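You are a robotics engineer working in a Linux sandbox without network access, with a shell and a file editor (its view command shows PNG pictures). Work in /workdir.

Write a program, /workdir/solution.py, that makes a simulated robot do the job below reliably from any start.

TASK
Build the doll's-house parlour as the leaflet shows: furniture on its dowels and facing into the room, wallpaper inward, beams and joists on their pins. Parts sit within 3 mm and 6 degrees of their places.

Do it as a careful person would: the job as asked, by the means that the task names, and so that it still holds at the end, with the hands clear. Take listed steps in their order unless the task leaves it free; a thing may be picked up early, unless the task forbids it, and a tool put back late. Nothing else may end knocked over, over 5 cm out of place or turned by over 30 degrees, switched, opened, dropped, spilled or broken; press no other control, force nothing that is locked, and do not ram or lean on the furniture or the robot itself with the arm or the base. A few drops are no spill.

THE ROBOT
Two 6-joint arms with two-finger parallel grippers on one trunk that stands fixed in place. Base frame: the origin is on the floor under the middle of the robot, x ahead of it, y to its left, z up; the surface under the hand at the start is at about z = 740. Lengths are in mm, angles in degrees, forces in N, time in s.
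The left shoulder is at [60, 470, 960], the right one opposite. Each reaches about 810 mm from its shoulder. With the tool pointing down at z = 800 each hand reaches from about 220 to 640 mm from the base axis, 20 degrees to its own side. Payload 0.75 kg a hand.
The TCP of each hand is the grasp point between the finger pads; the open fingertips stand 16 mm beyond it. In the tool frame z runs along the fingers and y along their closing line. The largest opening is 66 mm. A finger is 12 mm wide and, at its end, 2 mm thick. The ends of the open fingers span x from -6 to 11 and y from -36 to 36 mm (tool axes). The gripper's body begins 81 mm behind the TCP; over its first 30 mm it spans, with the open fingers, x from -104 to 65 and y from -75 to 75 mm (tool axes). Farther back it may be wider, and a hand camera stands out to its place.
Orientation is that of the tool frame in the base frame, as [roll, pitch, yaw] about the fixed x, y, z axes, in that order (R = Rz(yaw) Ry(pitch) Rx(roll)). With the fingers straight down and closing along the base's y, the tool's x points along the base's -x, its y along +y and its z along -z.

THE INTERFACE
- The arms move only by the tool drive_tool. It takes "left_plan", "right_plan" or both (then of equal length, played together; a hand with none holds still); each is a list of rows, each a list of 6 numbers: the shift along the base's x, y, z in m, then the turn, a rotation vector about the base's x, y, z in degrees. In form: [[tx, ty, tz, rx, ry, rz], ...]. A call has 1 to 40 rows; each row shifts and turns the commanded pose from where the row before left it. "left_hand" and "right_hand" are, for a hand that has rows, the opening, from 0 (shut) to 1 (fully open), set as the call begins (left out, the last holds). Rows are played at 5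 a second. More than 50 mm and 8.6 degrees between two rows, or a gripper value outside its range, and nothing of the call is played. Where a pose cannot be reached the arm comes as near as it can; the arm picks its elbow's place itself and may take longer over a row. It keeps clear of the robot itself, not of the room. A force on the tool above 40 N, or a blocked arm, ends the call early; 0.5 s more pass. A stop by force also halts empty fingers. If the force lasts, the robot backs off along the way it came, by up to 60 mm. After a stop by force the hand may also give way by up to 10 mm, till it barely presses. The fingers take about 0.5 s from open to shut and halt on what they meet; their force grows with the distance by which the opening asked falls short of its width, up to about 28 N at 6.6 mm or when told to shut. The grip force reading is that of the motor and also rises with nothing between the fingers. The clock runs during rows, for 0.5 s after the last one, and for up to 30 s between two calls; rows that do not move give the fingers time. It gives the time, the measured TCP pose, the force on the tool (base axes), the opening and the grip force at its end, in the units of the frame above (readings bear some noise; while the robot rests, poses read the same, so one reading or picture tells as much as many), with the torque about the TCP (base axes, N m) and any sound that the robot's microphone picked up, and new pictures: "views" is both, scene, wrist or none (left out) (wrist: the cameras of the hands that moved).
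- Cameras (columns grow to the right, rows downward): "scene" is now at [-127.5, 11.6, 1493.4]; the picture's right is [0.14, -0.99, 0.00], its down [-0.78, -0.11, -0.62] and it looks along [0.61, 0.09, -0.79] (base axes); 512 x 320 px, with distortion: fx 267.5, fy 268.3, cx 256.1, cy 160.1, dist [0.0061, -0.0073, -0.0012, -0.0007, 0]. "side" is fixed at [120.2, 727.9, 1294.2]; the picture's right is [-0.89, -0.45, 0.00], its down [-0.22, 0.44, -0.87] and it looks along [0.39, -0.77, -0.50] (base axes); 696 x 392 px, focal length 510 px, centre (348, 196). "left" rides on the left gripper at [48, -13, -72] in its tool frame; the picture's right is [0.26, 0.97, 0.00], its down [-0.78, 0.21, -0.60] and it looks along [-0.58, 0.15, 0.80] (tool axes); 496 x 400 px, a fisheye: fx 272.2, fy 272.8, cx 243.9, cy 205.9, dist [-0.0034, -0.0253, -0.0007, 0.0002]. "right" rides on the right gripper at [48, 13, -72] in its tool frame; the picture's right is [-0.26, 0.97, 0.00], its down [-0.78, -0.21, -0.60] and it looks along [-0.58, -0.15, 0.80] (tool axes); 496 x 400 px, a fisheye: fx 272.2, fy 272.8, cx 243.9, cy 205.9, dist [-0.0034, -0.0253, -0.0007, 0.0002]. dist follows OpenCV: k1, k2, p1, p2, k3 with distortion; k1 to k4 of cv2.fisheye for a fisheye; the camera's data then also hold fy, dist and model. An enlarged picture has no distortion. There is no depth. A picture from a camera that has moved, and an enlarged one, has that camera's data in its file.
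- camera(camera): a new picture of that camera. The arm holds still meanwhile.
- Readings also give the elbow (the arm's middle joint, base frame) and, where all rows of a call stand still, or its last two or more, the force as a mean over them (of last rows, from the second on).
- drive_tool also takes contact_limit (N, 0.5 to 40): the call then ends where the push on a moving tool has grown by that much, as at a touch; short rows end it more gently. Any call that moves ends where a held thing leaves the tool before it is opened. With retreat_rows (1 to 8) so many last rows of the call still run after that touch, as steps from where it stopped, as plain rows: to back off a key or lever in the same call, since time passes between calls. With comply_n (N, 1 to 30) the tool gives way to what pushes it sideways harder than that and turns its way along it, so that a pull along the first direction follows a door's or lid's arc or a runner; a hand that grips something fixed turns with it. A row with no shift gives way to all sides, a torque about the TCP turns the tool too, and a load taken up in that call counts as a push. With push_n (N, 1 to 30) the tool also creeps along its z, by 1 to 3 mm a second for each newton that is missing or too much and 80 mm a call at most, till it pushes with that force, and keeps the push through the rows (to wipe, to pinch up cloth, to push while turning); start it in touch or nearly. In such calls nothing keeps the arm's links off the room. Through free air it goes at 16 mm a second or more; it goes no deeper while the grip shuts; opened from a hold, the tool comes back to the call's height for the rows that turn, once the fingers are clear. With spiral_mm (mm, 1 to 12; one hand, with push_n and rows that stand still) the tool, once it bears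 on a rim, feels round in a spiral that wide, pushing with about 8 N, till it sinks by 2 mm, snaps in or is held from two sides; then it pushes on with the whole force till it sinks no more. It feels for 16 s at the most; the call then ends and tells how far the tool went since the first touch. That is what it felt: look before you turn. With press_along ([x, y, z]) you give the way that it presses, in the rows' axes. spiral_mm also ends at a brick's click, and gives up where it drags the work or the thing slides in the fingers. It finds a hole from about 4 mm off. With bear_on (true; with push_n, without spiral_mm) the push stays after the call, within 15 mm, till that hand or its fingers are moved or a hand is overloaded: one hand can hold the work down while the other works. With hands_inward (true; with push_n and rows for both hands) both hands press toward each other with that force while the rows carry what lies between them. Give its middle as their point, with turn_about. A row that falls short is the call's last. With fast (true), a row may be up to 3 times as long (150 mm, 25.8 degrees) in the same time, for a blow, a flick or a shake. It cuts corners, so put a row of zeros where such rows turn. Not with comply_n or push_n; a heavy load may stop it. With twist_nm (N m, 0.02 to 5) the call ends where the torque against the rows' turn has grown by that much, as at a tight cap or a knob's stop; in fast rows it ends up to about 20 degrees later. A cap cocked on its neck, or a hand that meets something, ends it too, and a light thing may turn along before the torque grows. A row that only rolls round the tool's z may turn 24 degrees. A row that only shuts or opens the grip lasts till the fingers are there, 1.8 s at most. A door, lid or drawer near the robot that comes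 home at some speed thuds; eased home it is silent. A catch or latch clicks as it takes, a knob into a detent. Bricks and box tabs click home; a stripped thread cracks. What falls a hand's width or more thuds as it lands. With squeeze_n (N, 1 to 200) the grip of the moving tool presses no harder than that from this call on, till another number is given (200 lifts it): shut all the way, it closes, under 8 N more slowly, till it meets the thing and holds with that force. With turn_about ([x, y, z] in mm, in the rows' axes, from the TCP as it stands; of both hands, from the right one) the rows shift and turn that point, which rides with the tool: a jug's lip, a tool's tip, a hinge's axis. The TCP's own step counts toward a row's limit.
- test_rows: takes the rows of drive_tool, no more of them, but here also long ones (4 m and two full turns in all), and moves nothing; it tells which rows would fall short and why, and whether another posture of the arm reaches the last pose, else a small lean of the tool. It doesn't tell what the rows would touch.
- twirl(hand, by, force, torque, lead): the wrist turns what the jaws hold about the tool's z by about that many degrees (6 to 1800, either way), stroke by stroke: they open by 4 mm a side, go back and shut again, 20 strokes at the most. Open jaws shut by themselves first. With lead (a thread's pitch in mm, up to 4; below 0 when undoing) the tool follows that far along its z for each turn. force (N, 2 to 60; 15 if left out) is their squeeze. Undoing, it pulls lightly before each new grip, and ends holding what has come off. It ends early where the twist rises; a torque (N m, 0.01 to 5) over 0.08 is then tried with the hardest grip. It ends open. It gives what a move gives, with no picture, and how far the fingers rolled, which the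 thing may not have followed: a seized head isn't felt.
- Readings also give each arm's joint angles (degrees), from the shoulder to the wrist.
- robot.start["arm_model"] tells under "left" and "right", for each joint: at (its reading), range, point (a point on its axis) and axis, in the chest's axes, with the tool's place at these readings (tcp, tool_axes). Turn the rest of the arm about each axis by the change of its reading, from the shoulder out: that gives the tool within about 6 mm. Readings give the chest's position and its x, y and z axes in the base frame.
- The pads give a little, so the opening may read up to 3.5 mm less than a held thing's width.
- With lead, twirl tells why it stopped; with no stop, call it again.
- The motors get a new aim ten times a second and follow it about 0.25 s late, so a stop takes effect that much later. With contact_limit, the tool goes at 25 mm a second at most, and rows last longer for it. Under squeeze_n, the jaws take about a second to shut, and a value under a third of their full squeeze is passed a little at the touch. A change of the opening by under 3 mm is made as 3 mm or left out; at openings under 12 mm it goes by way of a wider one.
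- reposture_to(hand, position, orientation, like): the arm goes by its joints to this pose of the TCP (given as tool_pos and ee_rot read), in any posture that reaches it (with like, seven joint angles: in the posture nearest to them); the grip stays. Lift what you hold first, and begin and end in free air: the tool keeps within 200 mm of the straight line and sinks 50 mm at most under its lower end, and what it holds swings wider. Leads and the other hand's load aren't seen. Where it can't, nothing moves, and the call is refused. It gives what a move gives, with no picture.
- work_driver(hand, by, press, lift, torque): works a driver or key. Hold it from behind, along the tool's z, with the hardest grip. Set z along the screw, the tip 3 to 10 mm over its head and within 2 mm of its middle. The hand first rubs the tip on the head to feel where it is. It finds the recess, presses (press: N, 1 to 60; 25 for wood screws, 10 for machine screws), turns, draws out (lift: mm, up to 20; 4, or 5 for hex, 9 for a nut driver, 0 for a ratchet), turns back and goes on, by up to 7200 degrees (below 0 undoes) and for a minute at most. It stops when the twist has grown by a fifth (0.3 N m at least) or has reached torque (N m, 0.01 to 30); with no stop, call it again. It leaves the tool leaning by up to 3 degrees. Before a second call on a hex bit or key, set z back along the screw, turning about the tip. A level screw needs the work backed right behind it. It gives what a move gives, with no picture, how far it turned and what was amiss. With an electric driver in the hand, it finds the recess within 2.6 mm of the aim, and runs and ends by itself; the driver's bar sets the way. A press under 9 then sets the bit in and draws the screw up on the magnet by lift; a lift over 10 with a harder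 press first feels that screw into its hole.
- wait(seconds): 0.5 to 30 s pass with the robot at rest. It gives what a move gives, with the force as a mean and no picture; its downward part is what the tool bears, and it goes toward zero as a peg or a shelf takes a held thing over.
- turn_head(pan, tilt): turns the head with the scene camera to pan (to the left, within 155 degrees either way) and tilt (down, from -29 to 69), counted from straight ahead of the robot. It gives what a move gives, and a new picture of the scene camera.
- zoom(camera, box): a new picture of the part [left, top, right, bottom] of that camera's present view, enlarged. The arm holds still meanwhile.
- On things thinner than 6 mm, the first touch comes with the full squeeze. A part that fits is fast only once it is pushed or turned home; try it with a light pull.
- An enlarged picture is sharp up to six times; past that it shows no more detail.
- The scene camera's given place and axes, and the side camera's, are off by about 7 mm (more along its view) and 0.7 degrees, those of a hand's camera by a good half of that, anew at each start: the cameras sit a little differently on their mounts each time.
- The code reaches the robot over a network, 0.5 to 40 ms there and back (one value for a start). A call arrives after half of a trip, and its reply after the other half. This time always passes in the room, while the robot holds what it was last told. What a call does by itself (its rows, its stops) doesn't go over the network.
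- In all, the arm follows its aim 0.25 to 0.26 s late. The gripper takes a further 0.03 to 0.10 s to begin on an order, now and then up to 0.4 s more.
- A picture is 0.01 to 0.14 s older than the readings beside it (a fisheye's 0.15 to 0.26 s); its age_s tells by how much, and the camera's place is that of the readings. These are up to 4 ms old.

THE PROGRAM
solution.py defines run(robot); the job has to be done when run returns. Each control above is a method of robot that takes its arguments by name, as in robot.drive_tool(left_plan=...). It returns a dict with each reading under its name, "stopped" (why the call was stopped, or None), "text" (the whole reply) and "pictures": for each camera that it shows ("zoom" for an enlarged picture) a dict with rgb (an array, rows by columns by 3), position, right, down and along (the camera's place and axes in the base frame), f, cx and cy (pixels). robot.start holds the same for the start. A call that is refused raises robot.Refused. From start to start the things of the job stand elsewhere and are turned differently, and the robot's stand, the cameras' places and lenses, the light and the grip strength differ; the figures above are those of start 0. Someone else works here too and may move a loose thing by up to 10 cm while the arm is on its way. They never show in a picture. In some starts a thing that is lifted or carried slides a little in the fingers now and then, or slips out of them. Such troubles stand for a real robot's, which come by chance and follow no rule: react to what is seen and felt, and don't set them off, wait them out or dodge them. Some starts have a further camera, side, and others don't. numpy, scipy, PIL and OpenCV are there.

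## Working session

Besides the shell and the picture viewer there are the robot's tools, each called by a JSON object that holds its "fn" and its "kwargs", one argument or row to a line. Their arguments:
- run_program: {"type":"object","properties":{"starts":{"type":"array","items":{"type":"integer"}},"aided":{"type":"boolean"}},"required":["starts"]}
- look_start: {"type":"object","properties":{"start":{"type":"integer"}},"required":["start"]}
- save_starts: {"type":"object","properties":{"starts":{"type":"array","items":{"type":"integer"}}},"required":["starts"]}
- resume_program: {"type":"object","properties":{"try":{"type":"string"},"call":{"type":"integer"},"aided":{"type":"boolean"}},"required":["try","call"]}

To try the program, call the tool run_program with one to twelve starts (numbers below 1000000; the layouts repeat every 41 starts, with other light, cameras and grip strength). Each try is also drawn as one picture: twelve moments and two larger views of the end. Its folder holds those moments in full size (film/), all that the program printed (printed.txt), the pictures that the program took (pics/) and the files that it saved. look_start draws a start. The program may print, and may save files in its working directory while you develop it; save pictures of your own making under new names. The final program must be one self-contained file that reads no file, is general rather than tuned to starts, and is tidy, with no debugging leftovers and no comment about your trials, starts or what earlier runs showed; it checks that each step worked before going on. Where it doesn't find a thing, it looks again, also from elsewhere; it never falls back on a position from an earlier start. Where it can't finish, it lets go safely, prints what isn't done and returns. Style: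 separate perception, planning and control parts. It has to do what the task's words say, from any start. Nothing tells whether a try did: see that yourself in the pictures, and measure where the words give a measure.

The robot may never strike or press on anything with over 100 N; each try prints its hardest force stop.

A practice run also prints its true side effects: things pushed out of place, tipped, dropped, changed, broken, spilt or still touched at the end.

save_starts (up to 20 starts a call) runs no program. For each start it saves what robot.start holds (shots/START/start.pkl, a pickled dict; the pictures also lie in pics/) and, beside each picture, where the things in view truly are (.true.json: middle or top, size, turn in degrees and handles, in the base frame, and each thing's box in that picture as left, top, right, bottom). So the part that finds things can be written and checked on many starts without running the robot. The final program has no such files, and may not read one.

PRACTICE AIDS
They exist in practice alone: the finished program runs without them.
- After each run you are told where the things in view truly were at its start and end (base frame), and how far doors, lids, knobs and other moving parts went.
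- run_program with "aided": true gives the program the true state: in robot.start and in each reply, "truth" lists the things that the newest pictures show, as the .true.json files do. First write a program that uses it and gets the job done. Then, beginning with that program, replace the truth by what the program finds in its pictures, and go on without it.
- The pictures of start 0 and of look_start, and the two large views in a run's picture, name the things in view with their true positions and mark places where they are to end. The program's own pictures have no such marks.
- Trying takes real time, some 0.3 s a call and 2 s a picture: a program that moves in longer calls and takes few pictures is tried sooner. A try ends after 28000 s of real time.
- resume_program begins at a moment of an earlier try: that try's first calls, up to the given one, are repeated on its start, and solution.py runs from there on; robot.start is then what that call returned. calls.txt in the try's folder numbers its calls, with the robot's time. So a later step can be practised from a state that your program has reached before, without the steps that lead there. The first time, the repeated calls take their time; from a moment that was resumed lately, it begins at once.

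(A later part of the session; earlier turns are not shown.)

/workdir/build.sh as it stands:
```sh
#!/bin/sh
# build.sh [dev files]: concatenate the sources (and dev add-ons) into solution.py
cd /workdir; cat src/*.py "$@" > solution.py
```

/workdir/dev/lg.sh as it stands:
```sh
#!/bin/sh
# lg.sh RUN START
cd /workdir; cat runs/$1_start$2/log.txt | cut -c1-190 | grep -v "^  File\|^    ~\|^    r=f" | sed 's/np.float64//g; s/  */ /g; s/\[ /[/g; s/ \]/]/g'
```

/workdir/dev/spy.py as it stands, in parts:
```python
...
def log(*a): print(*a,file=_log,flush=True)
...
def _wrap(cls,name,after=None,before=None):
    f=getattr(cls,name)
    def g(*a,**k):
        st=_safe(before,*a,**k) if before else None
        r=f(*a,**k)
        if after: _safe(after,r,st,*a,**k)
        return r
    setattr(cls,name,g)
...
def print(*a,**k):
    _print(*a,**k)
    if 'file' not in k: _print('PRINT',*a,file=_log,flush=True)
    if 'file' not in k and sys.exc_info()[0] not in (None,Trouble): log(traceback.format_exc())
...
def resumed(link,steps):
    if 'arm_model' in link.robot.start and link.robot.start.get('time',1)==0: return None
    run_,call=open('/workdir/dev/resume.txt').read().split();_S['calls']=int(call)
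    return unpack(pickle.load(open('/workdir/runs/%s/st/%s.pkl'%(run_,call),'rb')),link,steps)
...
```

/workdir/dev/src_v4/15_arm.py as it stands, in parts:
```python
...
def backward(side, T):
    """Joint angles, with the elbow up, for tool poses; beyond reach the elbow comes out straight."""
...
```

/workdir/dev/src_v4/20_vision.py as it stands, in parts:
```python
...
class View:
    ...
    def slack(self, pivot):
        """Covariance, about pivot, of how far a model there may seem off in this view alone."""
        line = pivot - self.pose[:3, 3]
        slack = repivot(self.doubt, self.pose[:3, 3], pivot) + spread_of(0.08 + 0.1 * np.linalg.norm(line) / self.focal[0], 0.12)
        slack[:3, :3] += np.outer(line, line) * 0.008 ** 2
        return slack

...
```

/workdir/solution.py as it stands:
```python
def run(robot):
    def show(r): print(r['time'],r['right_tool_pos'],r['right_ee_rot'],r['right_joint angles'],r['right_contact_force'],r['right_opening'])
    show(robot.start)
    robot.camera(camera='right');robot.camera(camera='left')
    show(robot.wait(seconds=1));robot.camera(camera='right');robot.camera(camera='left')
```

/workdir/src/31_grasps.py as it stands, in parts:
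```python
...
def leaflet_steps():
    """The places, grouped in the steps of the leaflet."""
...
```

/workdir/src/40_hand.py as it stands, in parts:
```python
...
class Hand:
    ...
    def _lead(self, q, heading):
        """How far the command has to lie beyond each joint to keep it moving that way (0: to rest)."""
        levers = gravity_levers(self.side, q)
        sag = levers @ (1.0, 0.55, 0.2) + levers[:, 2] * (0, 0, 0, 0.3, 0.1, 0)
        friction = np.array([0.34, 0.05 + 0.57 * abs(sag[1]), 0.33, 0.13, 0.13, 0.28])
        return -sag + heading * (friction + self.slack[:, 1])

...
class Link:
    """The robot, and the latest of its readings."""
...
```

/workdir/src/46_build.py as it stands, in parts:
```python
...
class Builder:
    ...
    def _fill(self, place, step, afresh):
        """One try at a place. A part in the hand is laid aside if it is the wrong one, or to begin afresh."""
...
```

```bash
cd /workdir && cat src/33_plans.py
```

```text
# ======================================================================================
# Planning: which hand holds a part how, and where the hands meet and look from
# ======================================================================================

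STAND_OFF, LIFT, HOVER = 34.0, 28.0, 5.0
# Where the arms reach the back of the room at ease, and how far the mat can come before it catches on the bench's edge.
HANDY_DISTANCE, LONGEST_DRAW = 495.0, 86.0


def strain(side, q, bend, leeway=0.0):
    """A cost for postures near the arm's limits, infinite beyond them."""
    room = np.minimum(q - bend - JOINT_LOW, JOINT_HIGH - q + bend)
    room[..., 2] = np.minimum(q[..., 2] - JOINT_LOW[2], room[..., 2] - 8)
    cost = (np.maximum(1 - room / (10, 9, 26, 20, 18, 20), 0) ** 2 * (4, 4, 5, 4, 4, 4)).sum(-1)
    return np.where((room + leeway > (2, 0.8, 1.5, 4, 3, 4)).all(-1), cost, np.inf)


def crowding(clearance, least=2.2, leeway=0.0):
    return np.where(clearance + leeway > least, 5 * np.maximum(1 - (clearance - least) / 8, 0) ** 2, np.inf)


def varied(poses, cost, count, apart=9.0):
    """Indices of cheap poses that differ from each other."""
    marks = np.c_[poses[:, :3, 3], 28 * poses[:, :3, 2], 10 * poses[:, :3, 0]]
    cost, chosen = cost.copy(), []
    while len(chosen) < count and np.isfinite(cost.min()):
        chosen.append(cost.argmin())
        distance = np.linalg.norm(marks - marks[chosen[-1]], axis=1)
        cost += np.where(distance < apart, np.inf, 0.5 * np.exp(-distance / 18))
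    return np.array(chosen, int)


def blindness(side, tools, head, foot):
    """A cost for tool poses at which a hand's camera looks away from the floor, the more if the hand hides a foot from the head."""
    blind = np.clip(1.1 + 2 * tools[:, 2, :3] @ (-0.58, 0.15 * side, 0.8), 0, 1)
    off_sight = np.linalg.norm(np.cross(tools[:, :3, 3] - 110 * tools[:, :3, 2] - foot, unit(head - foot)), axis=1)
    return blind * (1 + 2.5 * np.clip((120 - off_sight) / 50, 0, 1))


def taking(tools):
    """The stations, as (tool poses, play of the fingers), of picking a part up."""
    return ([(tools @ pose(-back * Z), PLAY) for back in (0, 14, STAND_OFF)]
            + [(pose(14 * Z) @ tools, 0), (pose(LIFT * Z) @ tools @ pose(-4 * Z), 0)])


def leaving(tools, early, top):
    """The stations of lowering a part from top to early above its seat, and letting it go."""
    return ([(pose((early + up) * Z) @ tools @ pose(-back * Z), 7) for up, back in ((0, 0), (1, 14), (3, 28))]
            + [(pose(rise * Z) @ tools, 0) for rise in ((early + top) / 2, top)])


class Landing:
    """How a held part is set in a place: its final pose, and how far above that it is let go."""

    def __init__(self, cost, place, seat, early):
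        self.cost, self.seat, self.early, self.entry, self.aside = cost, seat, early, place.entry, place.aside

    def height_of(self, part):
        return part.pose[2, 3] - self.seat[2, 3]

    def at(self, height):
        """The part's pose on its way in, some way short of its seat."""
        steering = np.interp(height, self.entry * np.array([0.2, 0.4, 0.85, 0.95]), (0, 1, 1, 0))
        return shifted(self.seat, height * Z + steering * self.aside)


class Plan:
    """The holds that take a part to a place, and its poses where they change."""

    def __init__(self, cost, place, holds, meetings=()):
        self.cost, self.place, self.holds, self.meetings = cost, place, holds, meetings


class Planner:
    def __init__(self, world):
        self.world, self.failures = world, {hand: [] for hand in world.hands}

    def _wariness(self, hand, tools):
        """A cost for tool poses like those at which a hand has failed before."""
        return sum(5 * np.exp(-np.linalg.norm((tools - failed)[:, :3] * (0, 40, 60, 1), axis=(1, 2)) / 25)
                   for failed in self.failures[hand])

    def obstacles(self, ignore=(), arm=None):
        """The fixtures and the parts but for some, the room, and maybe an arm."""
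        groups = [(thing.shape.blocks, thing.pose) for thing in self.world.besides(*ignore)]
        groups += [(corners, self.world.bench.pose @ at) for corners, at in SURROUNDINGS]
        groups.append((TRUNK, inverse(self.world.reckoning.kit)))
        if arm:
            links = self.world.links(arm)
            groups += [(hand_blocks(arm.side, arm.opening), links[5]), (FOREARM, links[2]), (UPPER_LINK, links[1])]
        return Obstacles(groups)

    def space(self, hand, obstacles=None, opening=None):
        """The room for a hand, by default as things stand now."""
        world, load = self.world, self.world.load(hand)
        bend, shift = world.reckoning.errors(hand.side, hand.q)
        carried = apply(inverse(load.hold.grasp), load.shape.blocks) if load and obstacles is None else None
        return Space(hand.side, shifted(world.reckoning.kit, -shift), bend,
                     obstacles or self.obstacles([load], world.other(hand)),
                     hand.opening if opening is None else opening, carried)

    def comfortable(self, hand, tool):
        space = self.space(hand)
        return strain(hand.side, space.joints(tool), space.bend) < 3

    def _rate(self, hand, obstacles, widths, stations):
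        """The cost of each of some ways for a hand, given their stations."""
        space, cost, postures = self.space(hand, obstacles), np.zeros(len(widths)), []
        leeway = 1.3 if self.world.load(hand) and len(widths) < 25 else 0.0
        for tools, _ in stations:
            alive, q = np.isfinite(cost), np.zeros((len(widths), 6))
            q[alive] = space.joints(tools[alive])
            postures.append(q)
            cost[alive] = np.maximum(cost[alive], strain(hand.side, q[alive], space.bend, leeway))
            cost[np.abs(q - postures[0]).max(1) > 70] = np.inf
        clear = np.full(len(widths), 10.0)
        for width, (q, (_, play)) in itertools.product(np.unique(widths), zip(postures, stations)):
            chosen = np.flatnonzero((widths == width) & np.isfinite(cost) & (clear > 2 - leeway))
            if len(chosen):
                space.pieces = hand_pieces(hand.side, min(width + play, FULL_OPENING))
                clear[chosen] = np.minimum(clear[chosen], space.clearance(q[chosen], 10))
        return cost + crowding(clear, leeway=leeway)

    def picking(self, hand, part):
        """The cost of each grasp for picking a part up where it is."""
        grasps = GRASPS[part.name]
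        tools = part.pose @ grasps.poses
        cost = self._rate(hand, self.obstacles([part]), grasps.width, taking(tools)) + self._wariness(hand, tools)
        return cost + 0.6 * grasps.cost + 0.012 * np.linalg.norm(grasps.poses[:, :3, 3] - part.shape.middle, axis=1)

    def setting(self, hand, part, place, grasps, widths):
        """For grasps on a part: the cost of setting it in its place, and how early it is let go."""
        obstacles, top, tools = self.obstacles([part]), place.entry + HOVER + 6, place.pose @ grasps
        cost, early = np.full(len(grasps), np.inf), np.zeros(len(grasps))
        for height in np.unique(place.early * np.array([0, 0.35, 0.65, 1])):
            extra = height and 2 + 2 * height / place.early
            k = np.flatnonzero(cost > extra + 1)
            rated = extra + self._rate(hand, obstacles, widths[k], leaving(tools[k], height, top))
            early[k[rated < cost[k]]], cost[k] = height, np.minimum(cost[k], rated)
        pads = (grasps @ np.r_[PAD, 1])[:, :3]
        levers = np.linalg.norm(np.cross(pads * (1, 1, 0), Z) * grasps[:, :3, 1], axis=1)
        cost += 0.035 * levers + 0.008 * np.linalg.norm(pads - part.shape.middle, axis=1) + 0.02 * pads[:, 2]
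        cost += blindness(hand.side, tools, apply(inverse(self.world.reckoning.kit), HEAD), place.pose[:3, 3])
        return cost + 1.6 * self._wariness(hand, tools), early

    def _finishing(self, hand, part, place):
        """The cost of each listed grasp for the last stage, with the part turned whichever way suits."""
        grasps = GRASPS[part.name]
        cost = self.setting(hand, part, place, grasps.poses, grasps.width)[0].reshape(-1, grasps.families)
        return np.tile(cost.min(0), len(cost)) + grasps.cost

    def landing(self, part, place):
        """How the hand that holds a part can set it in a place; or None."""
        turns, hold = SYMMETRIES[part.name], part.hold
        cost, early = self.setting(hold.hand, part, place, turns @ hold.grasp, np.full(len(turns), hold.width))
        best = cost.argmin()
        return Landing(cost[best], place, place.pose @ turns[best], early[best]) if np.isfinite(cost[best]) else None

    def handy_draw(self):
        """How far the mat should be drawn in for the arms to work at ease at the back of the room."""
        draw = (self.world.reckoning.kit @ self.world.bench.pose)[0, 3] - HANDY_DISTANCE
        blocked = any(part.on_bench and part.corners[:, 0].min() < MAT_X[0] for part in self.world.parts)
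        return min(draw, LONGEST_DRAW) if draw > 25 and not blocked else 0.0

    def towing(self, hand, M):
        """The best hold on a fixture by which a hand can help to slide the mat by a motion; or None."""
        fixture = POST_RACK if hand.side > 0 else RAILS
        grasps, space = GRASPS[fixture.name], self.space(hand)
        cost = self._rate(hand, self.obstacles([fixture]), grasps.width, taking(grasps.poses)[:3])
        cost += strain(hand.side, space.joints(M @ grasps.poses), space.bend) + grasps.cost + self._wariness(hand, grasps.poses)
        best = cost.argmin()
        return Hold(hand, grasps.poses[best], grasps.width[best], grasps.cost[best]) if np.isfinite(cost[best]) else None

    def way_out(self, part):
        """How far a part has to be lifted to come well clear of what it stands in."""
        rises = np.arange(0, 130, 4)
        clear = self.obstacles([part]).clearance(part.shape.blocks, np.array([shifted(part.pose, r * Z) for r in rises]), 3)
        rise = rises[np.argmax(clear > 1.5)]
        return rise + 8 * (rise > 0)

    def _fitting(self, giver, taker, grasps, widths):
        """The cost, for lack of room between the hands, of each grasp by which the taker may take over."""
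        blocks = hand_blocks(giver.hand.side, giver.opening - 4)
        obstacles = Obstacles([(blocks, giver.grasp), (blocks, giver.grasp @ pose(-25 * Z))])
        clear = np.full(len(grasps), 14.0)
        for width, back in itertools.product(np.unique(widths), (0, 20)):
            chosen = np.flatnonzero((widths == width) & (clear > 4))
            if len(chosen):
                pieces = hand_pieces(taker.side, min(width + PLAY, FULL_OPENING))
                clear[chosen] = np.minimum(clear[chosen], obstacles.clearance(pieces, grasps[chosen] @ pose(-back * Z), 14))
        return crowding(clear, 5) + 1.5 * np.maximum(grasps[:, :3, 2] @ giver.grasp[:3, 2] - 0.1, 0)

    def _chains(self, part, place, picks, ends):
        """Sequences of holds that take a part to its place, cheapest first, as (cost, holds)."""
        grasps, hands = GRASPS[part.name], self.world.hands

        def holds(hand, cost, count):
            return [(cost[k], Hold(hand, grasps.poses[k], grasps.width[k], grasps.cost[k])) for k in varied(grasps.poses, cost, count)]

        if part.holder:
            firsts, landing = [(part.hold.weakness / 2, part.hold)], self.landing(part, place)
            found = [(landing.cost + part.hold.weakness - 1.5, [part.hold])] if landing else []
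        else:
            found = [(cost, [hold]) for hand in hands for cost, hold in holds(hand, picks[hand] + ends[hand], 3)]
            firsts = [entry for hand in hands for entry in holds(hand, picks[hand] + 0.4 * grasps.cost, 14)]
        lasts = {hand: varied(grasps.poses, ends[hand], 400 if part.holder else 90, 4 if part.holder else 7) for hand in hands}

        def extend(cost, chain, chosen, rest, count):
            taker = self.world.other(chain[-1].hand)
            total = np.full(len(grasps.poses), np.inf)
            total[chosen] = cost + 3.5 + rest[chosen] + self._fitting(chain[-1], taker, grasps.poses[chosen], grasps.width[chosen])
            return [(c, chain + [hold]) for c, hold in holds(taker, total, count)]

        def close(cost, chain):
            taker = self.world.other(chain[-1].hand)
            return extend(cost, chain, lasts[taker], ends[taker], 3)

        found += [entry for cost, hold in firsts for entry in close(cost, [hold])]
        if min([cost for cost, _ in found], default=np.inf) > 11:
            between = varied(grasps.poses, grasps.cost, 250)
            for cost, hold in sorted(firsts, key=lambda entry: entry[0])[:8]:
                if len(lasts[hold.hand]):
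                    found += [entry for link in extend(cost, [hold], between, grasps.cost, 30 if part.holder else 8)
                              for entry in close(*link)]
        return sorted(found, key=lambda entry: entry[0])

    def meeting(self, part, giver, taker):
        """A pose of the part, low over the mat, at which one hold can pass to the other; or None."""
        turns = Rotation.random(1500, random_state=0).as_matrix()
        spots = np.array(list(itertools.product((-150, -90), (-90, 0, 90), (110, 170, 240))))
        poses = np.tile(np.eye(4), (len(turns) * len(spots), 1, 1))
        poses[:, :3, :3] = np.repeat(turns, len(spots), 0)
        middle = (giver.grasp[:3, 3] + taker.grasp[:3, 3]) / 2
        poses[:, :3, 3] = np.tile(spots, (len(turns), 1)) - poses[:, :3, :3] @ middle
        obstacles = self.obstacles([part])
        cost, postures = np.tile(spots[:, 2] / 70, len(turns)) + 0.7 * (1 - poses[:, 2, 2]), []
        for hold, back in itertools.product((giver, taker), (0, STAND_OFF + 15)):
            space = self.space(hold.hand, obstacles, hold.opening)
            q = space.joints(poses @ hold.grasp @ pose(-back * Z))
            cost += strain(hold.hand.side, q, space.bend) + ((q[:, 3] / 150) ** 2 + (q[:, 5] / 190) ** 2 + ((q[:, 4] - 60) / 70) ** 2) / 2
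            cost += self._wariness(hold.hand, poses @ hold.grasp)
            postures.append((space, q))
        best = np.argsort(cost)[:400]
        best = best[np.isfinite(cost[best])]
        if not len(best):
            return None
        clear = obstacles.clearance(part.shape.blocks, poses[best], 30)
        for space, q in postures:
            clear = np.minimum(clear, space.clearance(q[best], 30))
        cost = cost[best] + crowding(clear / 3, 6)
        return poses[best[cost.argmin()]] if np.isfinite(cost.min()) else None

    def _parkings(self, part):
        """Free poses on the mat, within reach of both hands, in which a part can rest."""
        shape, turns = part.shape, RESTING_TURNS[part.name]
        turns = turns[(turns[:, 2, 2] > 0.9) | (np.arange(len(turns)) % 3 == 0)]
        obstacles = Obstacles([(thing.shape.blocks, thing.pose) for thing in self.world.besides(part, FIXTURES[0], self.world.bench)])
        poses = []
        for R, side in itertools.product(turns, (-1, 1)):
            spots = np.array([(x, side * y, 0) for y in range(0, 330, 40) for x in (-140, -160, -120)])
            at = np.array([pose(spot - (R @ shape.middle) * (1, 1, 0) - (shape.points @ R[2]).min() * Z, R) for spot in spots])
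            free = (obstacles.clearance(shape.blocks, at, 20) > 18) & ((at[:, 0, :3] @ shape.points.T).min(1) + at[:, 0, 3] > MAT_X[0] + 6)
            poses += list(at[free][[0, 3, 6][:(free.sum() + 2) // 3]][1 if side > 0 else 0:][:2])
        return np.array(poses).reshape(-1, 4, 4)

    def rack_places(self, part):
        """The empty slots of the rack in which the hand that holds a wall can stand it."""
        places = [Place(kind, at, 17.3) for slot in SLOTS for kind, at in slot if kind == part.name in WALLS and self.world.vacant(at)]
        return [place for place in places if self.landing(part, place)]

    def free_spot(self, part):
        """The nearest clear pose on the mat for a held part, turned only about the upright; or None."""
        space, turns = self.space(part.holder), [turn(yaw * Z) @ part.pose[:3, :3] for yaw in range(0, 360, 30)]
        poses = np.array([pose((x, y, 0) - (R @ part.shape.middle) * (1, 1, 0) - (part.shape.points @ R[2]).min() * Z, R)
                          for R in turns for x in (-135, -100, -40, 20) for y in range(-360, 361, 40)])
        q = space.joints(pose(15 * Z) @ poses @ part.hold.grasp)
        cost = strain(space.side, q, space.bend) + np.linalg.norm(q - part.holder.q, axis=1) / 50 + crowding(space.clearance(q), 10)
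        return poses[cost.argmin()] if np.isfinite(cost.min()) else None

    def _by_parking(self, part, picks, ends):
        """A plan that sets a part down where it can be taken again by a better grasp; or None."""
        grasps, obstacles, poses = GRASPS[part.name], self.obstacles([part]), self._parkings(part)

        def legs(hand, tools, widths, cost, stations):
            rated = self._rate(hand, obstacles, np.tile(widths, len(poses)), stations((poses[:, None] @ tools).reshape(-1, 4, 4)))
            return rated.reshape(len(poses), -1) + cost

        onward, options = 30 + 6.0 * (poses[:, 2, 2] < 0.9) + np.abs(poses[:, 1, 3]) / 30, []
        for hand in self.world.hands:
            k = varied(grasps.poses, ends[hand], 50, 7)
            if len(k) and len(poses):
                onward = np.minimum(onward, legs(hand, grasps.poses[k], grasps.width[k], ends[hand][k] + 0.6 * grasps.cost[k], taking).min(1))
        for hand in [part.holder] if part.holder else self.world.hands:
            if part.holder:
                k, tools, widths, cost = [0], part.hold.grasp[None], np.array([part.hold.width]), 0
            else:
                k = varied(grasps.poses, picks[hand] + 0.6 * grasps.cost, 40, 7)
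                tools, widths, cost = grasps.poses[k], grasps.width[k], (picks[hand] + 0.6 * grasps.cost)[k]
            if len(tools) and len(poses):
                total = legs(hand, tools, widths, cost, lambda at: leaving(at, 0, HOVER + 3)) + onward[:, None] + 5 + 4 * (poses[:, 2, 2, None] < 0.9)
                spot, best = np.unravel_index(total.argmin(), total.shape)
                options.append(Plan(total.min(), Place(part.name, poses[spot], 0), [Hold(hand, tools[best], widths[best], grasps.cost[k[best]])]))
        return min((plan for plan in options if np.isfinite(plan.cost)), key=lambda plan: plan.cost, default=None)

    def plan(self, part, place):
        """The cheapest workable plan that brings a part to its place, or nearer to that; or None."""
        best, hands = None, self.world.hands
        if part.holder:
            part.hold.weakness = weakness_of(part.name, part.hold.grasp[None], part.hold.width)[0]
        ends = {hand: self._finishing(hand, part, place) for hand in hands}
        picks = {hand: self.picking(hand, part) for hand in hands if not part.holder}
        for cost, holds in self._chains(part, place, picks, ends)[:12]:
            meetings = [self.meeting(part, a, b) for a, b in zip(holds, holds[1:])]
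            if all(at is not None for at in meetings):
                best = Plan(cost, place, holds, meetings)
                break
        if best and best.cost < 15:
            return best
        parked = None if part.name in WALLS else self._by_parking(part, picks, ends)
        return min(filter(None, (best, parked)), key=lambda plan: plan.cost, default=None)

    def vantages(self, hand, focus, keep_clear):
        """Some (cost, tool pose) from which a hand's camera looks at a point, clear of the other hand's poses."""
        camera, gaze = np.array([48, -13 * hand.side, -72]), turn((-7 * hand.side, -15, 0))
        poses = []
        for heading, dip, roll in itertools.product(range(0, 360, 20), (18, 32, 46, 62), (0, -50, 50, -100, 100)):
            R = turn(heading * Z) @ turn((dip - 90) * Y) @ np.diag([-1.0, 1, -1]) @ turn(roll * Z)
            poses += [pose(focus - distance * R[:, 2] - R @ gaze.T @ camera, R @ gaze.T) for distance in (155, 200, 260)]
        poses, other = np.array(poses), self.world.other(hand)
        space = self.space(hand)
        q = space.joints(poses)
        cost = strain(hand.side, q, space.bend) + np.linalg.norm(q - hand.q, axis=1) / 150
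        cost[q[:, 2] < 25] = np.inf
        chosen = np.flatnonzero(np.isfinite(cost))
        if len(chosen):
            blocks = hand_blocks(other.side, other.opening + PLAY)
            ahead = Obstacles([(blocks, tool) for tool in keep_clear]).clearance(space.pieces, poses[chosen], 40)
            cost[chosen] += crowding(np.minimum(space.clearance(q[chosen]), ahead - 8) / 3, 6)
        return [(cost[k], poses[k]) for k in varied(poses, cost, 22, 40)]
```

```bash
cd /workdir && cat > dev/dq.py <<'EOF'

def _dq(r,st,s,postures,press,settle):
    if len(postures): log('      rows',s.name[0],'q',s.q,'dq',postures[-1]-s.q,'head',s.heading.astype(int),'lead0',s._lead(s.q,0),'fr',s._lead(s.q,1)-s._lead(s.q,0),'press',np.max(press),'sum',np.sum(r,0)*[1000,1000,1000,1,1,1])
_wrap(Hand,'rows_along',_dq)
_wrap(Hand,'learn',lambda r,st,s,a,g:log('      learn miss',g-s.q,'cmd shift',backward(s.side,s.command)-st,'slack',s.slack[:,1]),lambda s,a,g:backward(s.side,s.command))
_wrap(Mover,'release',lambda r,st,s,*h:log('  RELEASE moved',[gap(t,x.hand.read_tool) for t,x in zip(st,h)],[x.hand.q for x in h]),lambda s,*h:[x.hand.read_tool for x in h])
EOF
cat > dev/x7.py <<'EOF'

def run(robot):
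    steps=_S['steps']=leaflet_steps()
    B=_S['B']=resumed(Link(robot),steps)
    place=next(p for s in steps for p in s if not p.part)
    try: B._fill(place,next(s for s in steps if place in s),False)
    except Trouble as t: print('Stopped:',t)
EOF
echo "038_start56 80" > dev/resume.txt; echo "560 -80 750" > dev/origin.txt; ./build.sh dev/spy.py dev/state.py dev/rec.py dev/dq.py dev/x7.py; ls runs | tail -5
```

```text
038_start58
038_start61
038_start64
038_start69
039_start56
```

{"fn": "resume_program", "kwargs": {
  "try": "038_start56",
  "call": 80,
  "aided": true
}}

```text
start 56: the program ran to its end; ended at 166 s after 20 calls; force stops 0; side effects: none; picture: runs/040_start56/film.png
truly, at the start (base frame, mm): model fireplace middle [433.0, -143.0, 776.0], turned 121.0 degrees; model dresser middle [482.0, -313.0, 789.0], turned -131.0 degrees; model longcase clock middle [468.0, -432.0, 792.0], turned -90.0 degrees; round model table middle [388.0, -217.0, 766.0], turned -85.0 degrees; model armchair middle [384.0, -389.0, 772.0], turned -76.0 degrees; slotted corner post middle [415.0, 270.0, 819.0], turned -90.0 degrees; slotted corner post middle [415.0, 218.0, 819.0], turned -90.0 degrees; slotted corner post middle [415.0, 166.0, 819.0], turned -90.0 degrees; slotted corner post middle [415.0, 114.0, 819.0], turned -90.0 degrees; long wall panel middle [656.0, 192.0, 804.0], turned -90.0 degrees; window wall panel middle [587.0, 192.0, 804.0], turned -90.0 degrees; door wall panel middle [513.0, 192.0, 804.0], turned -90.0 degrees; long ceiling beam middle [662.0, -355.0, 767.0], turned -90.0 degrees; pale ceiling joist middle [566.0, -356.0, 762.0], turned -90.0 degrees; long ceiling beam middle [614.0, -355.0,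 767.0], turned -90.0 degrees; pale ceiling joist middle [524.0, -355.0, 762.0], turned -90.0 degrees
truly, at the end (base frame, mm): model fireplace middle [612.0, -80.0, 794.0], turned -90.0 degrees; model dresser middle [612.0, -19.0, 807.0], turned -90.0 degrees; model longcase clock middle [468.0, -432.0, 792.0], turned -90.0 degrees; round model table middle [388.0, -217.0, 766.0], turned -85.0 degrees; model armchair middle [384.0, -389.0, 772.0], turned -76.0 degrees; slotted corner post middle [415.0, 270.0, 819.0], turned -90.0 degrees; slotted corner post middle [415.0, 218.0, 819.0], turned -90.0 degrees; slotted corner post middle [415.0, 166.0, 819.0], turned -90.0 degrees; slotted corner post middle [415.0, 114.0, 819.0], turned -90.0 degrees; long wall panel middle [656.0, 192.0, 804.0], turned -90.0 degrees; window wall panel middle [587.0, 192.0, 804.0], turned -90.0 degrees; door wall panel middle [513.0, 192.0, 804.0], turned -90.0 degrees; long ceiling beam middle [662.0, -355.0, 767.0], turned -90.0 degrees; pale ceiling joist middle [566.0, -356.0, 762.0], turned -90.0 degrees; long ceiling beam middle [614.0, -355.0, 767.0], turned -90.0 degrees; pale ceiling joist middle [524.0, -355.0, 762.0], turned -90.0 degrees
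```

```bash
cd /workdir && dev/lg.sh 040 56 | cut -c1-230; cat runs/040_start56/log.txt | grep "rows r" | sed 's/  */ /g' | cut -c100-300
```

```text
PART dresser c80 cpu 0 wall 72
 plan dresser 4.4 ['r w47 at[0 5 64] tilt41 az-28'] 2.4s
 fit dresser [52. 61. 18.] c80
 route r 15 rows clear [40 40 40 40 40 40 40 40 40 21 10 8 8 9 10] 0.0s
 rows r q [36.78 20.9 115.71 -61.99 39.24 -69.09] dq [9.81 32.56 -73.45 34.81 10.27 -68.71] head [-1 1 -1 1 -1 -1] lead0 [0. -0.97 -0.44 -0.19 0.06 0.] fr [0.28 0.72 0
 learn miss [-0.07 -0.07 -0.13 0.42 0.43 -0.69] cmd shift [0.05 0.05 0.09 -0.26 -0.29 0.45] slack [-0.05 0.11 -0.07 -0. -0.12 0.02]
 look r [-0.48 -1.32 -0.63 -0.03 0.24 0.07] sd [0.47 0.35 0.23 0.07 0.1 0.04]
 rows r q [46.66 53.53 42.39 -27.6 49.08 -137.11] dq [-1.14 10.2 -10.15 0.69 -0.37 -1.59] head [-1 1 -1 1 1 -1] lead0 [0. -1.57 -0.66 -0.17 -0.15 0.] fr [0.29 
 learn miss [0.06 -0.18 0.61 -0.14 -0.82 0.37] cmd shift [-0.03 0.08 -0.27 0.06 0.39 -0.16] slack [-0.05 0.1 -0.1 -0.02 -0.12 -0.01]
 travel r err [0.23 -1.21 0.68 -0.4 0.2 -0.13] q [45. 64. 32. -27. 50. -139.] t 147 c82
 fit#1 dresser held d [-0.3 0.2 0.8 0.2 0.2 0.2] ('sh 0.82 b157', [50, 20]) at [51.5 60.6 39.5] lean 0.4 yaw -89.8 ERR [-0.3 -0.7 -1.1] tilt 0/0 yaw -90/-90
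 route l 12 rows clear [40 40 40 40 40 40 40 40 40 40 40 39] 0.0s
 rows l q [-3.74 -16.51 111.63 2.17 85.57 1.54] dq [25.06 71.57 -70.35 42.06 -14.53 -69.32] head [1 1 -1 1 -1 -1] lead0 [0. -0.45 -0.55 0.02 0. 0.] fr [0.23 0.19 0
 learn miss [-0.24 0.31 -0.05 0.2 -0.15 0.02] cmd shift [0.15 -0.19 0.03 -0.13 0.09 -0.01] slack [-0.12 -0.06 -0.11 -0.07 0.22 -0.02]
 travel l err [-1.71 -1.7 2.53 0.12 -0.21 -0.37] q [22. 55. 41. 44. 71. -68.] t 152 c84
 look l [0.55 1.2 0.59 -0.02 0.05 -0.06] sd [0.47 0.26 0.43 0.08 0.09 0.07]
 fit#2 dresser held d [0.2 -0.3 0.2 -0.2 -0.2 -0.2] ('sh 0.76 b253', [57, 17, 43]) at [52.1 60.5 40.5] lean 0.1 yaw -90.0 ERR [0.1 -0.7 -0.] tilt 0/0 yaw -90/-90
 rows r q [45.47 63.89 31.52 -26.78 49.55 -139.05] dq [0.04 0.68 0.8 -0.58 -1.37 0.87] head [1 1 1 -1 -1 1] lead0 [0. -1.63 -0.66 -0.17 -0.15 0.] fr [0.29 1.08 0
 learn miss [0.04 0.26 0.01 -0.37 -0.04 0.42] cmd shift [-0. -0.09 -0. 0.14 0.01 -0.16] slack [-0.05 0.11 -0.1 0.08 -0.11 0.09]
 glide r by [-0.1 0.5 -11.] err [-0. 0.5 2.7 0.1 0. 0.2] F [4. 3. -1.] op 45.8
 look r [0.19 -0.28 1.49 0.01 0.06 -0.12] sd [0.31 0.26 0.17 0.08 0.08 0.04]
 fit#3 dresser held d [-0.2 0.3 -0.4 0.2 0.1 -0.] ('sh 0.72 b198', [54, 19, 37]) at [51.9 61.6 33.3] lean 0.4 yaw -89.9 ERR [0. 0.2 3.8] tilt 0/0 yaw -90/-90
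 rec1 dresser BAD 
 rows r q [45.47 64.31 32.31 -26.99 48.22 -138.6] dq [0.1 0.82 0.5 -0.96 -0.96 0.96] head [1 1 1 -1 -1 1] lead0 [0. -1.63 -0.66 -0.17 -0.15 0.] fr [0.29 1.09 0
 glide r by [-0.1 -0.2 -10.8] err [-0.9 -0.3 -3.5 -0. 0.3 -0.1] F [-2. -2. -0.] op 45.8
 ENGAGE dresser True [-1.27 -0.36 1.01 -0.04 0.34 -0.12] e0 c91
 rows r q [45.57 65.33 32.93 -27.8 47.24 -137.5] dq [-0. 0.12 0.1 -0.36 -0.47 0.19] head [0 1 1 -1 -1 1] lead0 [0. -1.63 -0.66 -0.17 -0.15 0.] fr [0.29 1.09 0
 glide r by [0.9 0.3 -1.] err [-0.1 -0.4 0.7 0.1 -0.1 0.1] F [0. 1. 1.] op 45.8
 fit#4 dresser held d [-0.4 -0.1 -0. -0.1 0.5 0.3] ('sh 0.74 b185', [54, 17, 36]) at [51.6 60.8 17.8] lean 0.4 yaw -89.6 ERR [-0.1 -0.4 -0.8] tilt 0/0 yaw -90/-90
 LOWER dresser True [-0.4 -0.18 -0.23 -0.08 0.44 0.43] c95
 rows r q [45.53 64.98 33.91 -28.29 46.2 -137.11] dq [0. 0. 0. 0. 0. 0.] head [0 0 0 0 0 0] lead0 [0. -1.63 -0.66 -0.17 -0.15 0.] fr [0.29 1.09 0.23 0.21 0.02 0.37] pres
 open r 54.2 -> 53.8 grip 0.2 F [-1. -0. -1.]
 RELEASE moved [array([-0.7 , -1.8 , -5. , -0.51, 0.16, -0.11])] [array([45.53, 64.99, 34.75, -28.77, 45.88, -136.76])]
 rows r q [45.53 64.99 34.75 -28.77 45.88 -136.76] dq [1.27 -9.39 12.48 -2.09 -2.05 3.45] head [1 -1 1 -1 -1 1] lead0 [0. -1.63 -0.66 -0.17 -0.14 0.] fr [0.29 1.09 0
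 learn miss [-0.01 0.52 -0.75 0.1 0.33 -0.22] cmd shift [0. -0.23 0.25 -0.03 -0.11 0.08] slack [-0.05 -0.05 -0.12 0.06 -0.12 0.06]
 glide r by [-22.5 -4.9 31.6] err [-0.8 -0.5 1.5 0.1 -0.1 0.] F [-2. -2. -0.] op 53.8
 fit#5 dresser free d [-0.7 -0.2 -0.3 -0.1 0.2 0.1] ('sh 0.69 b314', [94, 61, 26]) at [51.3 60.8 17.7] lean 0.2 yaw -89.9 ERR [-0.5 -0.4 0.2] tilt 0/0 yaw -90/-90
 FITTED dresser [-0.7 -0.2 -0.28] lean 0.2 t 166 c100
[-1 1 -1 1 -1 -1] lead0 [ 0. -0.97 -0.44 -0.19 0.06 0. ] fr [0.28 0.72 0.25 0.04 0.03 0.21] press 0.0 sum [112.1 285.7 81.5 -0.5 -3.78 40.81]
1 1 -1 1 1 -1] lead0 [ 0. -1.57 -0.66 -0.17 -0.15 0. ] fr [0.29 1.05 0.26 0.13 0.01 0.3 ] press 0.0 sum [ 22.4 6.1 -50.4 -0.24 -0.16 0.04]
 1 -1 -1 1] lead0 [ 0. -1.63 -0.66 -0.17 -0.15 0. ] fr [0.29 1.08 0.23 0.11 0.01 0.27] press 0.0 sum [ 0.5 0.4 -9.8 -0.09 0. -0.01]
1 -1 -1 1] lead0 [ 0. -1.63 -0.66 -0.17 -0.15 0. ] fr [0.29 1.09 0.23 0.21 0.02 0.37] press 5.5 sum [ -0.9 -0.6 -14.7 -0.59 0.31 0.02]
-1 -1 1] lead0 [ 0. -1.63 -0.66 -0.17 -0.15 0. ] fr [0.29 1.09 0.23 0.21 0.02 0.37] press 3.0 sum [ 0.5 0.5 -1.9 0.17 -0.18 0.03]
[ 0. -1.63 -0.66 -0.17 -0.15 0. ] fr [0.29 1.09 0.23 0.21 0.02 0.37] press 0.0 sum [ 0.4 0.2 3.7 0.33 -0.35 0.12]
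1 -1 1 -1 -1 1] lead0 [ 0. -1.63 -0.66 -0.17 -0.14 0. ] fr [0.29 1.09 0.23 0.21 0.02 0.37] press 0.0 sum [-24.3 -6.7 24.6 -0.49 0.4 0.1 ]
```

```bash
cd /workdir && python3 - <<'EOF'
import sys; sys.path.insert(0,'dev')
from ed import *
help(sub)
EOF
cat dev/ed.py; for s in 44 64 51; do echo "=== $s"; dev/lg.sh 038 $s | grep -n -B12 -A3 "left the tool" | cut -c1-200 | grep -v "look \|KIT" | head -64; done
```

```text
Help on function sub in module ed:

sub(f, a, b, n=1)

import re
def sub(f,a,b,n=1):
    f='/workdir/'+f;s=open(f).read(); assert a in s,(f,a); assert n==0 or s.count(a)==1,(f,a,s.count(a)); open(f,'w').write(s.replace(a,b))
def between(f,a,b,new):
    """replace from the start of a up to (not including) b"""
    f='/workdir/'+f;s=open(f).read();i=s.index(a);j=s.index(b,i+1) if b else len(s);open(f,'w').write(s[:i]+new+s[j:])
=== 44
761- glide r by [-0.3 -1.4 -19.] err [0.9 1.3 1.4 0. -0.3 -0.1] F [1. 0. -0.] op 32.2
762- fit#159 beam free d [-0.1 -0.1 -0. 0.1 0.4 -0.] ('sh 0.74 b91', [53]) at [53.8 -275.1 8.1] lean 0.6 yaw -90.1 ERR [-0.1 -0.3 0.5] tilt 1/0 yaw -90/-90
763- glide r by [-0.7 -1.7 -15.4] err [-0.3 -0.6 -0.1 -0.1 -0.1 0.2] F [2. 0. 0.] op 32.2
764- fit#160 beam free d [0. 0.1 -0. -0. -0.2 0.] ('sh 0.70 b85', [63]) at [53.9 -275. 8.1] lean 0.3 yaw -90.0 ERR [-0.1 -0.1 0.5] tilt 0/0 yaw -90/-90
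765- open r 0 -> 16.9 grip 27.1 F [-2. 0. 0.]
766- open r 0 -> 16.9 grip 26.8 F [-1. 1. 0.]
767- closed right 18.0 16.9 c612
768- glide r by [0.1 -0. 32.] err [0.2 -0.5 1.2 -0.1 -0.2 0.1] F [0. -1. 0.] op 16.9
769- fit#161 beam held d [0.5 -0.4 0.4 -0.2 -0.9 0.] ('sh 0.81 b289', [36, 75]) at [53.7 -275.7 41.9] lean 0.6 yaw -89.8 ERR [0.5 0.2 0.4] tilt 1/0 yaw -90/-90
770- plan beam 1.7 ['r w18 at[10 0 8] tilt0 az169'] 5.6s
771- fit beam [-65. 0. 128.] c614
772- route r 12 rows clear [40 40 32 40 40 40 40 40 40 40 33 13] 0.7s
773: TEXT ['stopped in row 4 (right hand): the held thing left the tool; the commanded pose is now the measured one']
774:PRINT At the beam: stopped in row 4 (right hand): the held thing left the tool; the commanded pose is now the measured one
775-REVIEW c615
777- open r 10.0 -> 9.9 grip 0.0 F [1. 0. -0.]
=== 64
244- glide r by [-8.1 1.7 -13.5] err [1.4 0.7 1.7 0.1 -0.4 -0.2] F [1. -1. -0.] op 20.3
245- fit#60 armchair free d [-0.3 0. -0. -0. 0.3 0.1] ('sh 0.86 b105', [34]) at [-91.3 -448.2 -10.] lean 0.7 yaw -8.9 ERR [0.1 -0. -0.1] tilt 1/0 yaw -9/-9
246- glide r by [-1.3 -0.7 -1.8] err [-1.4 -0.7 0.7 -0.1 0.2 0.2] F [-1. -0. -0.] op 20.3
247- fit#61 armchair free d [-0.1 0.1 -0. 0.1 0. 0.] ('sh 0.87 b114', [36]) at [-91.3 -448.1 -10.] lean 0.7 yaw -8.9 ERR [0. -0. -0.1] tilt 1/0 yaw -9/-9
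248- open r 0 -> 6.1 grip 20.1 F [-3. 0. 0.]
249- open r 0 -> 6.1 grip 20.0 F [-2. -0. 0.]
250- closed right 6.6 6.1 c203
251- glide r by [2. -0.3 31.4] err [-1.7 0.1 -2.2 -0.1 0.3 -0.] F [0. 0. -1.] op 6.1
252- fit#62 armchair held d [-0.1 -0.3 0.4 0. 0.2 -0.2] ('sh 0.90 b247', [21, 59]) at [-91.4 -450.3 19.3] lean 1.2 yaw -8.9 ERR [0.2 -0.1 -0.8] tilt 1/1 yaw -9/-9
253- plan armchair 0.8 ['r w7 at[-1 13 36] tilt31 az172'] 0.1s
254- fit armchair [-14. -42. 18.] c205
255- route r 21 rows clear [40 40 40 40 40 40 40 40 40 40 40 40 40 40 40 40 40 40 40 30 13] 0.0s
256: TEXT ['heard: thud', 'stopped in row 6 (right hand): the held thing left the tool; the commanded pose is now the measured one']
257:PRINT At the armchair: stopped in row 6 (right hand): the held thing left the tool; the commanded pose is now the measured one
258-REVIEW c206
260- open r 10.0 -> 9.9 grip 0.0 F [-1. -0. -0.]
--
900- fit#179 beam free d [0.6 0. -0. 0.5 -0.5 0.6] ('sh 0.78 b277', [45, 80]) at [54.9 -275. 7.7] lean 0.3 yaw -89.8 ERR [0.9 -0.1 0.1] tilt 0/0 yaw -90/-90
901- glide r by [-0.1 15.7 -11.3] err [-1.3 -0.1 0.8 0.1 0.2 0.3] F [-2. 1. -0.] op 32.0
903- fit#180 beam free d [2.6 1.2 0.2 0.2 0.1 -0.] ('sh 0.64 b37', [35]) at [57.6 -273.8 7.8] lean 0.3 yaw -89.8 ERR [3.6 1.1 0.3] tilt 0/0 yaw -90/-90
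904- rec4 beam BAD 
905- glide r by [2. 12.3 -7.8] err [-0.3 0.8 0.9 -0.1 -0.1 0.1] F [1. 0. -1.] op 32.0
907- fit#181 beam free d [0.6 -0.3 -0. 0. -0.2 -0.] ('sh 0.65 b29', [22]) at [58.1 -274.1 7.8] lean 0.5 yaw -89.9 ERR [4.1 0.8 0.2] tilt 0/0 yaw -90/-90
908- rec5 beam BAD 
909- open r 0 -> 17.1 grip 19.9 F [-1. -1. -1.]
910- open r 0 -> 17.1 grip 19.8 F [-1. 1. -1.]
911- closed right 18.0 17.1 c739
912: TEXT ['stopped in row 9 (right hand): the held thing left the tool; the commanded pose is now the measured one']
913:PRINT At the beam: stopped in row 9 (right hand): the held thing left the tool; the commanded pose is now the measured one
914-REVIEW c740
916- open r 10.0 -> 9.9 grip 0.1 F [0. 0. 0.]
=== 51
760- plan beam 10.4 ['r w18 at[84 0 8] tilt60 az90', 'l w18 at[-10 0 5] tilt50 az-90'] 2.5s
761- plan beam 6.5 ['r w18 at[-3 0 8] tilt30 az90'] 2.9s
762- route r 17 rows clear [40 40 40 40 40 40 40 40 40 40 40 40 40 40 35 14 7] 0.1s
763- travel r err [3.04 1.12 1.3 -0.08 0. -0.1] q [-7. 53. 80. 59. 77. -131.] t 1122 c626
764- fit#159 beam free d [0.8 0.3 0.4 0.5 -0.2 1.1] ('sh 0.79 b272', [48, 74]) at [54.6 -274.8 8.2] lean 0.1 yaw -89.5 ERR [-0.1 0.4 0.6] tilt 0/0 yaw -90/-89
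765- glide r by [-0.4 15.2 -12.3] err [0.3 -1.3 0.7 0.1 -0. 0.2] F [-1. -0. 1.] op 31.9
766- fit#160 beam free d [0.2 -0. 0.1 0. -0.1 -0.] ('sh 0.68 b49', [39]) at [54.8 -274.8 8.3] lean 0.2 yaw -89.5 ERR [0.1 0.3 0.7] tilt 0/0 yaw -90/-89
767- glide r by [-0.2 13.2 -7.8] err [0.1 -0.3 -0.3 0.1 0.3 -0.1] F [0. 0. -0.] op 31.9
768- fit#161 beam free d [-0.4 -0.3 -0.1 -0. 0. 0.1] ('sh 0.69 b27', [23]) at [54.4 -275.1 8.2] lean 0.2 yaw -89.4 ERR [-0.3 0.1 0.6] tilt 0/0 yaw -89/-89
769- open r 0 -> 16.8 grip 27.0 F [2. 0. 1.]
770- open r 0 -> 16.8 grip 27.5 F [1. -1. -1.]
771- closed right 18.0 16.8 c631
772: TEXT ['stopped in row 10 (right hand): the held thing left the tool; the commanded pose is now the measured one']
773:PRINT At the beam: stopped in row 10 (right hand): the held thing left the tool; the commanded pose is now the measured one
774-REVIEW c632
776- open r 10.0 -> 9.9 grip 0.1 F [0. 0. 0.]
```

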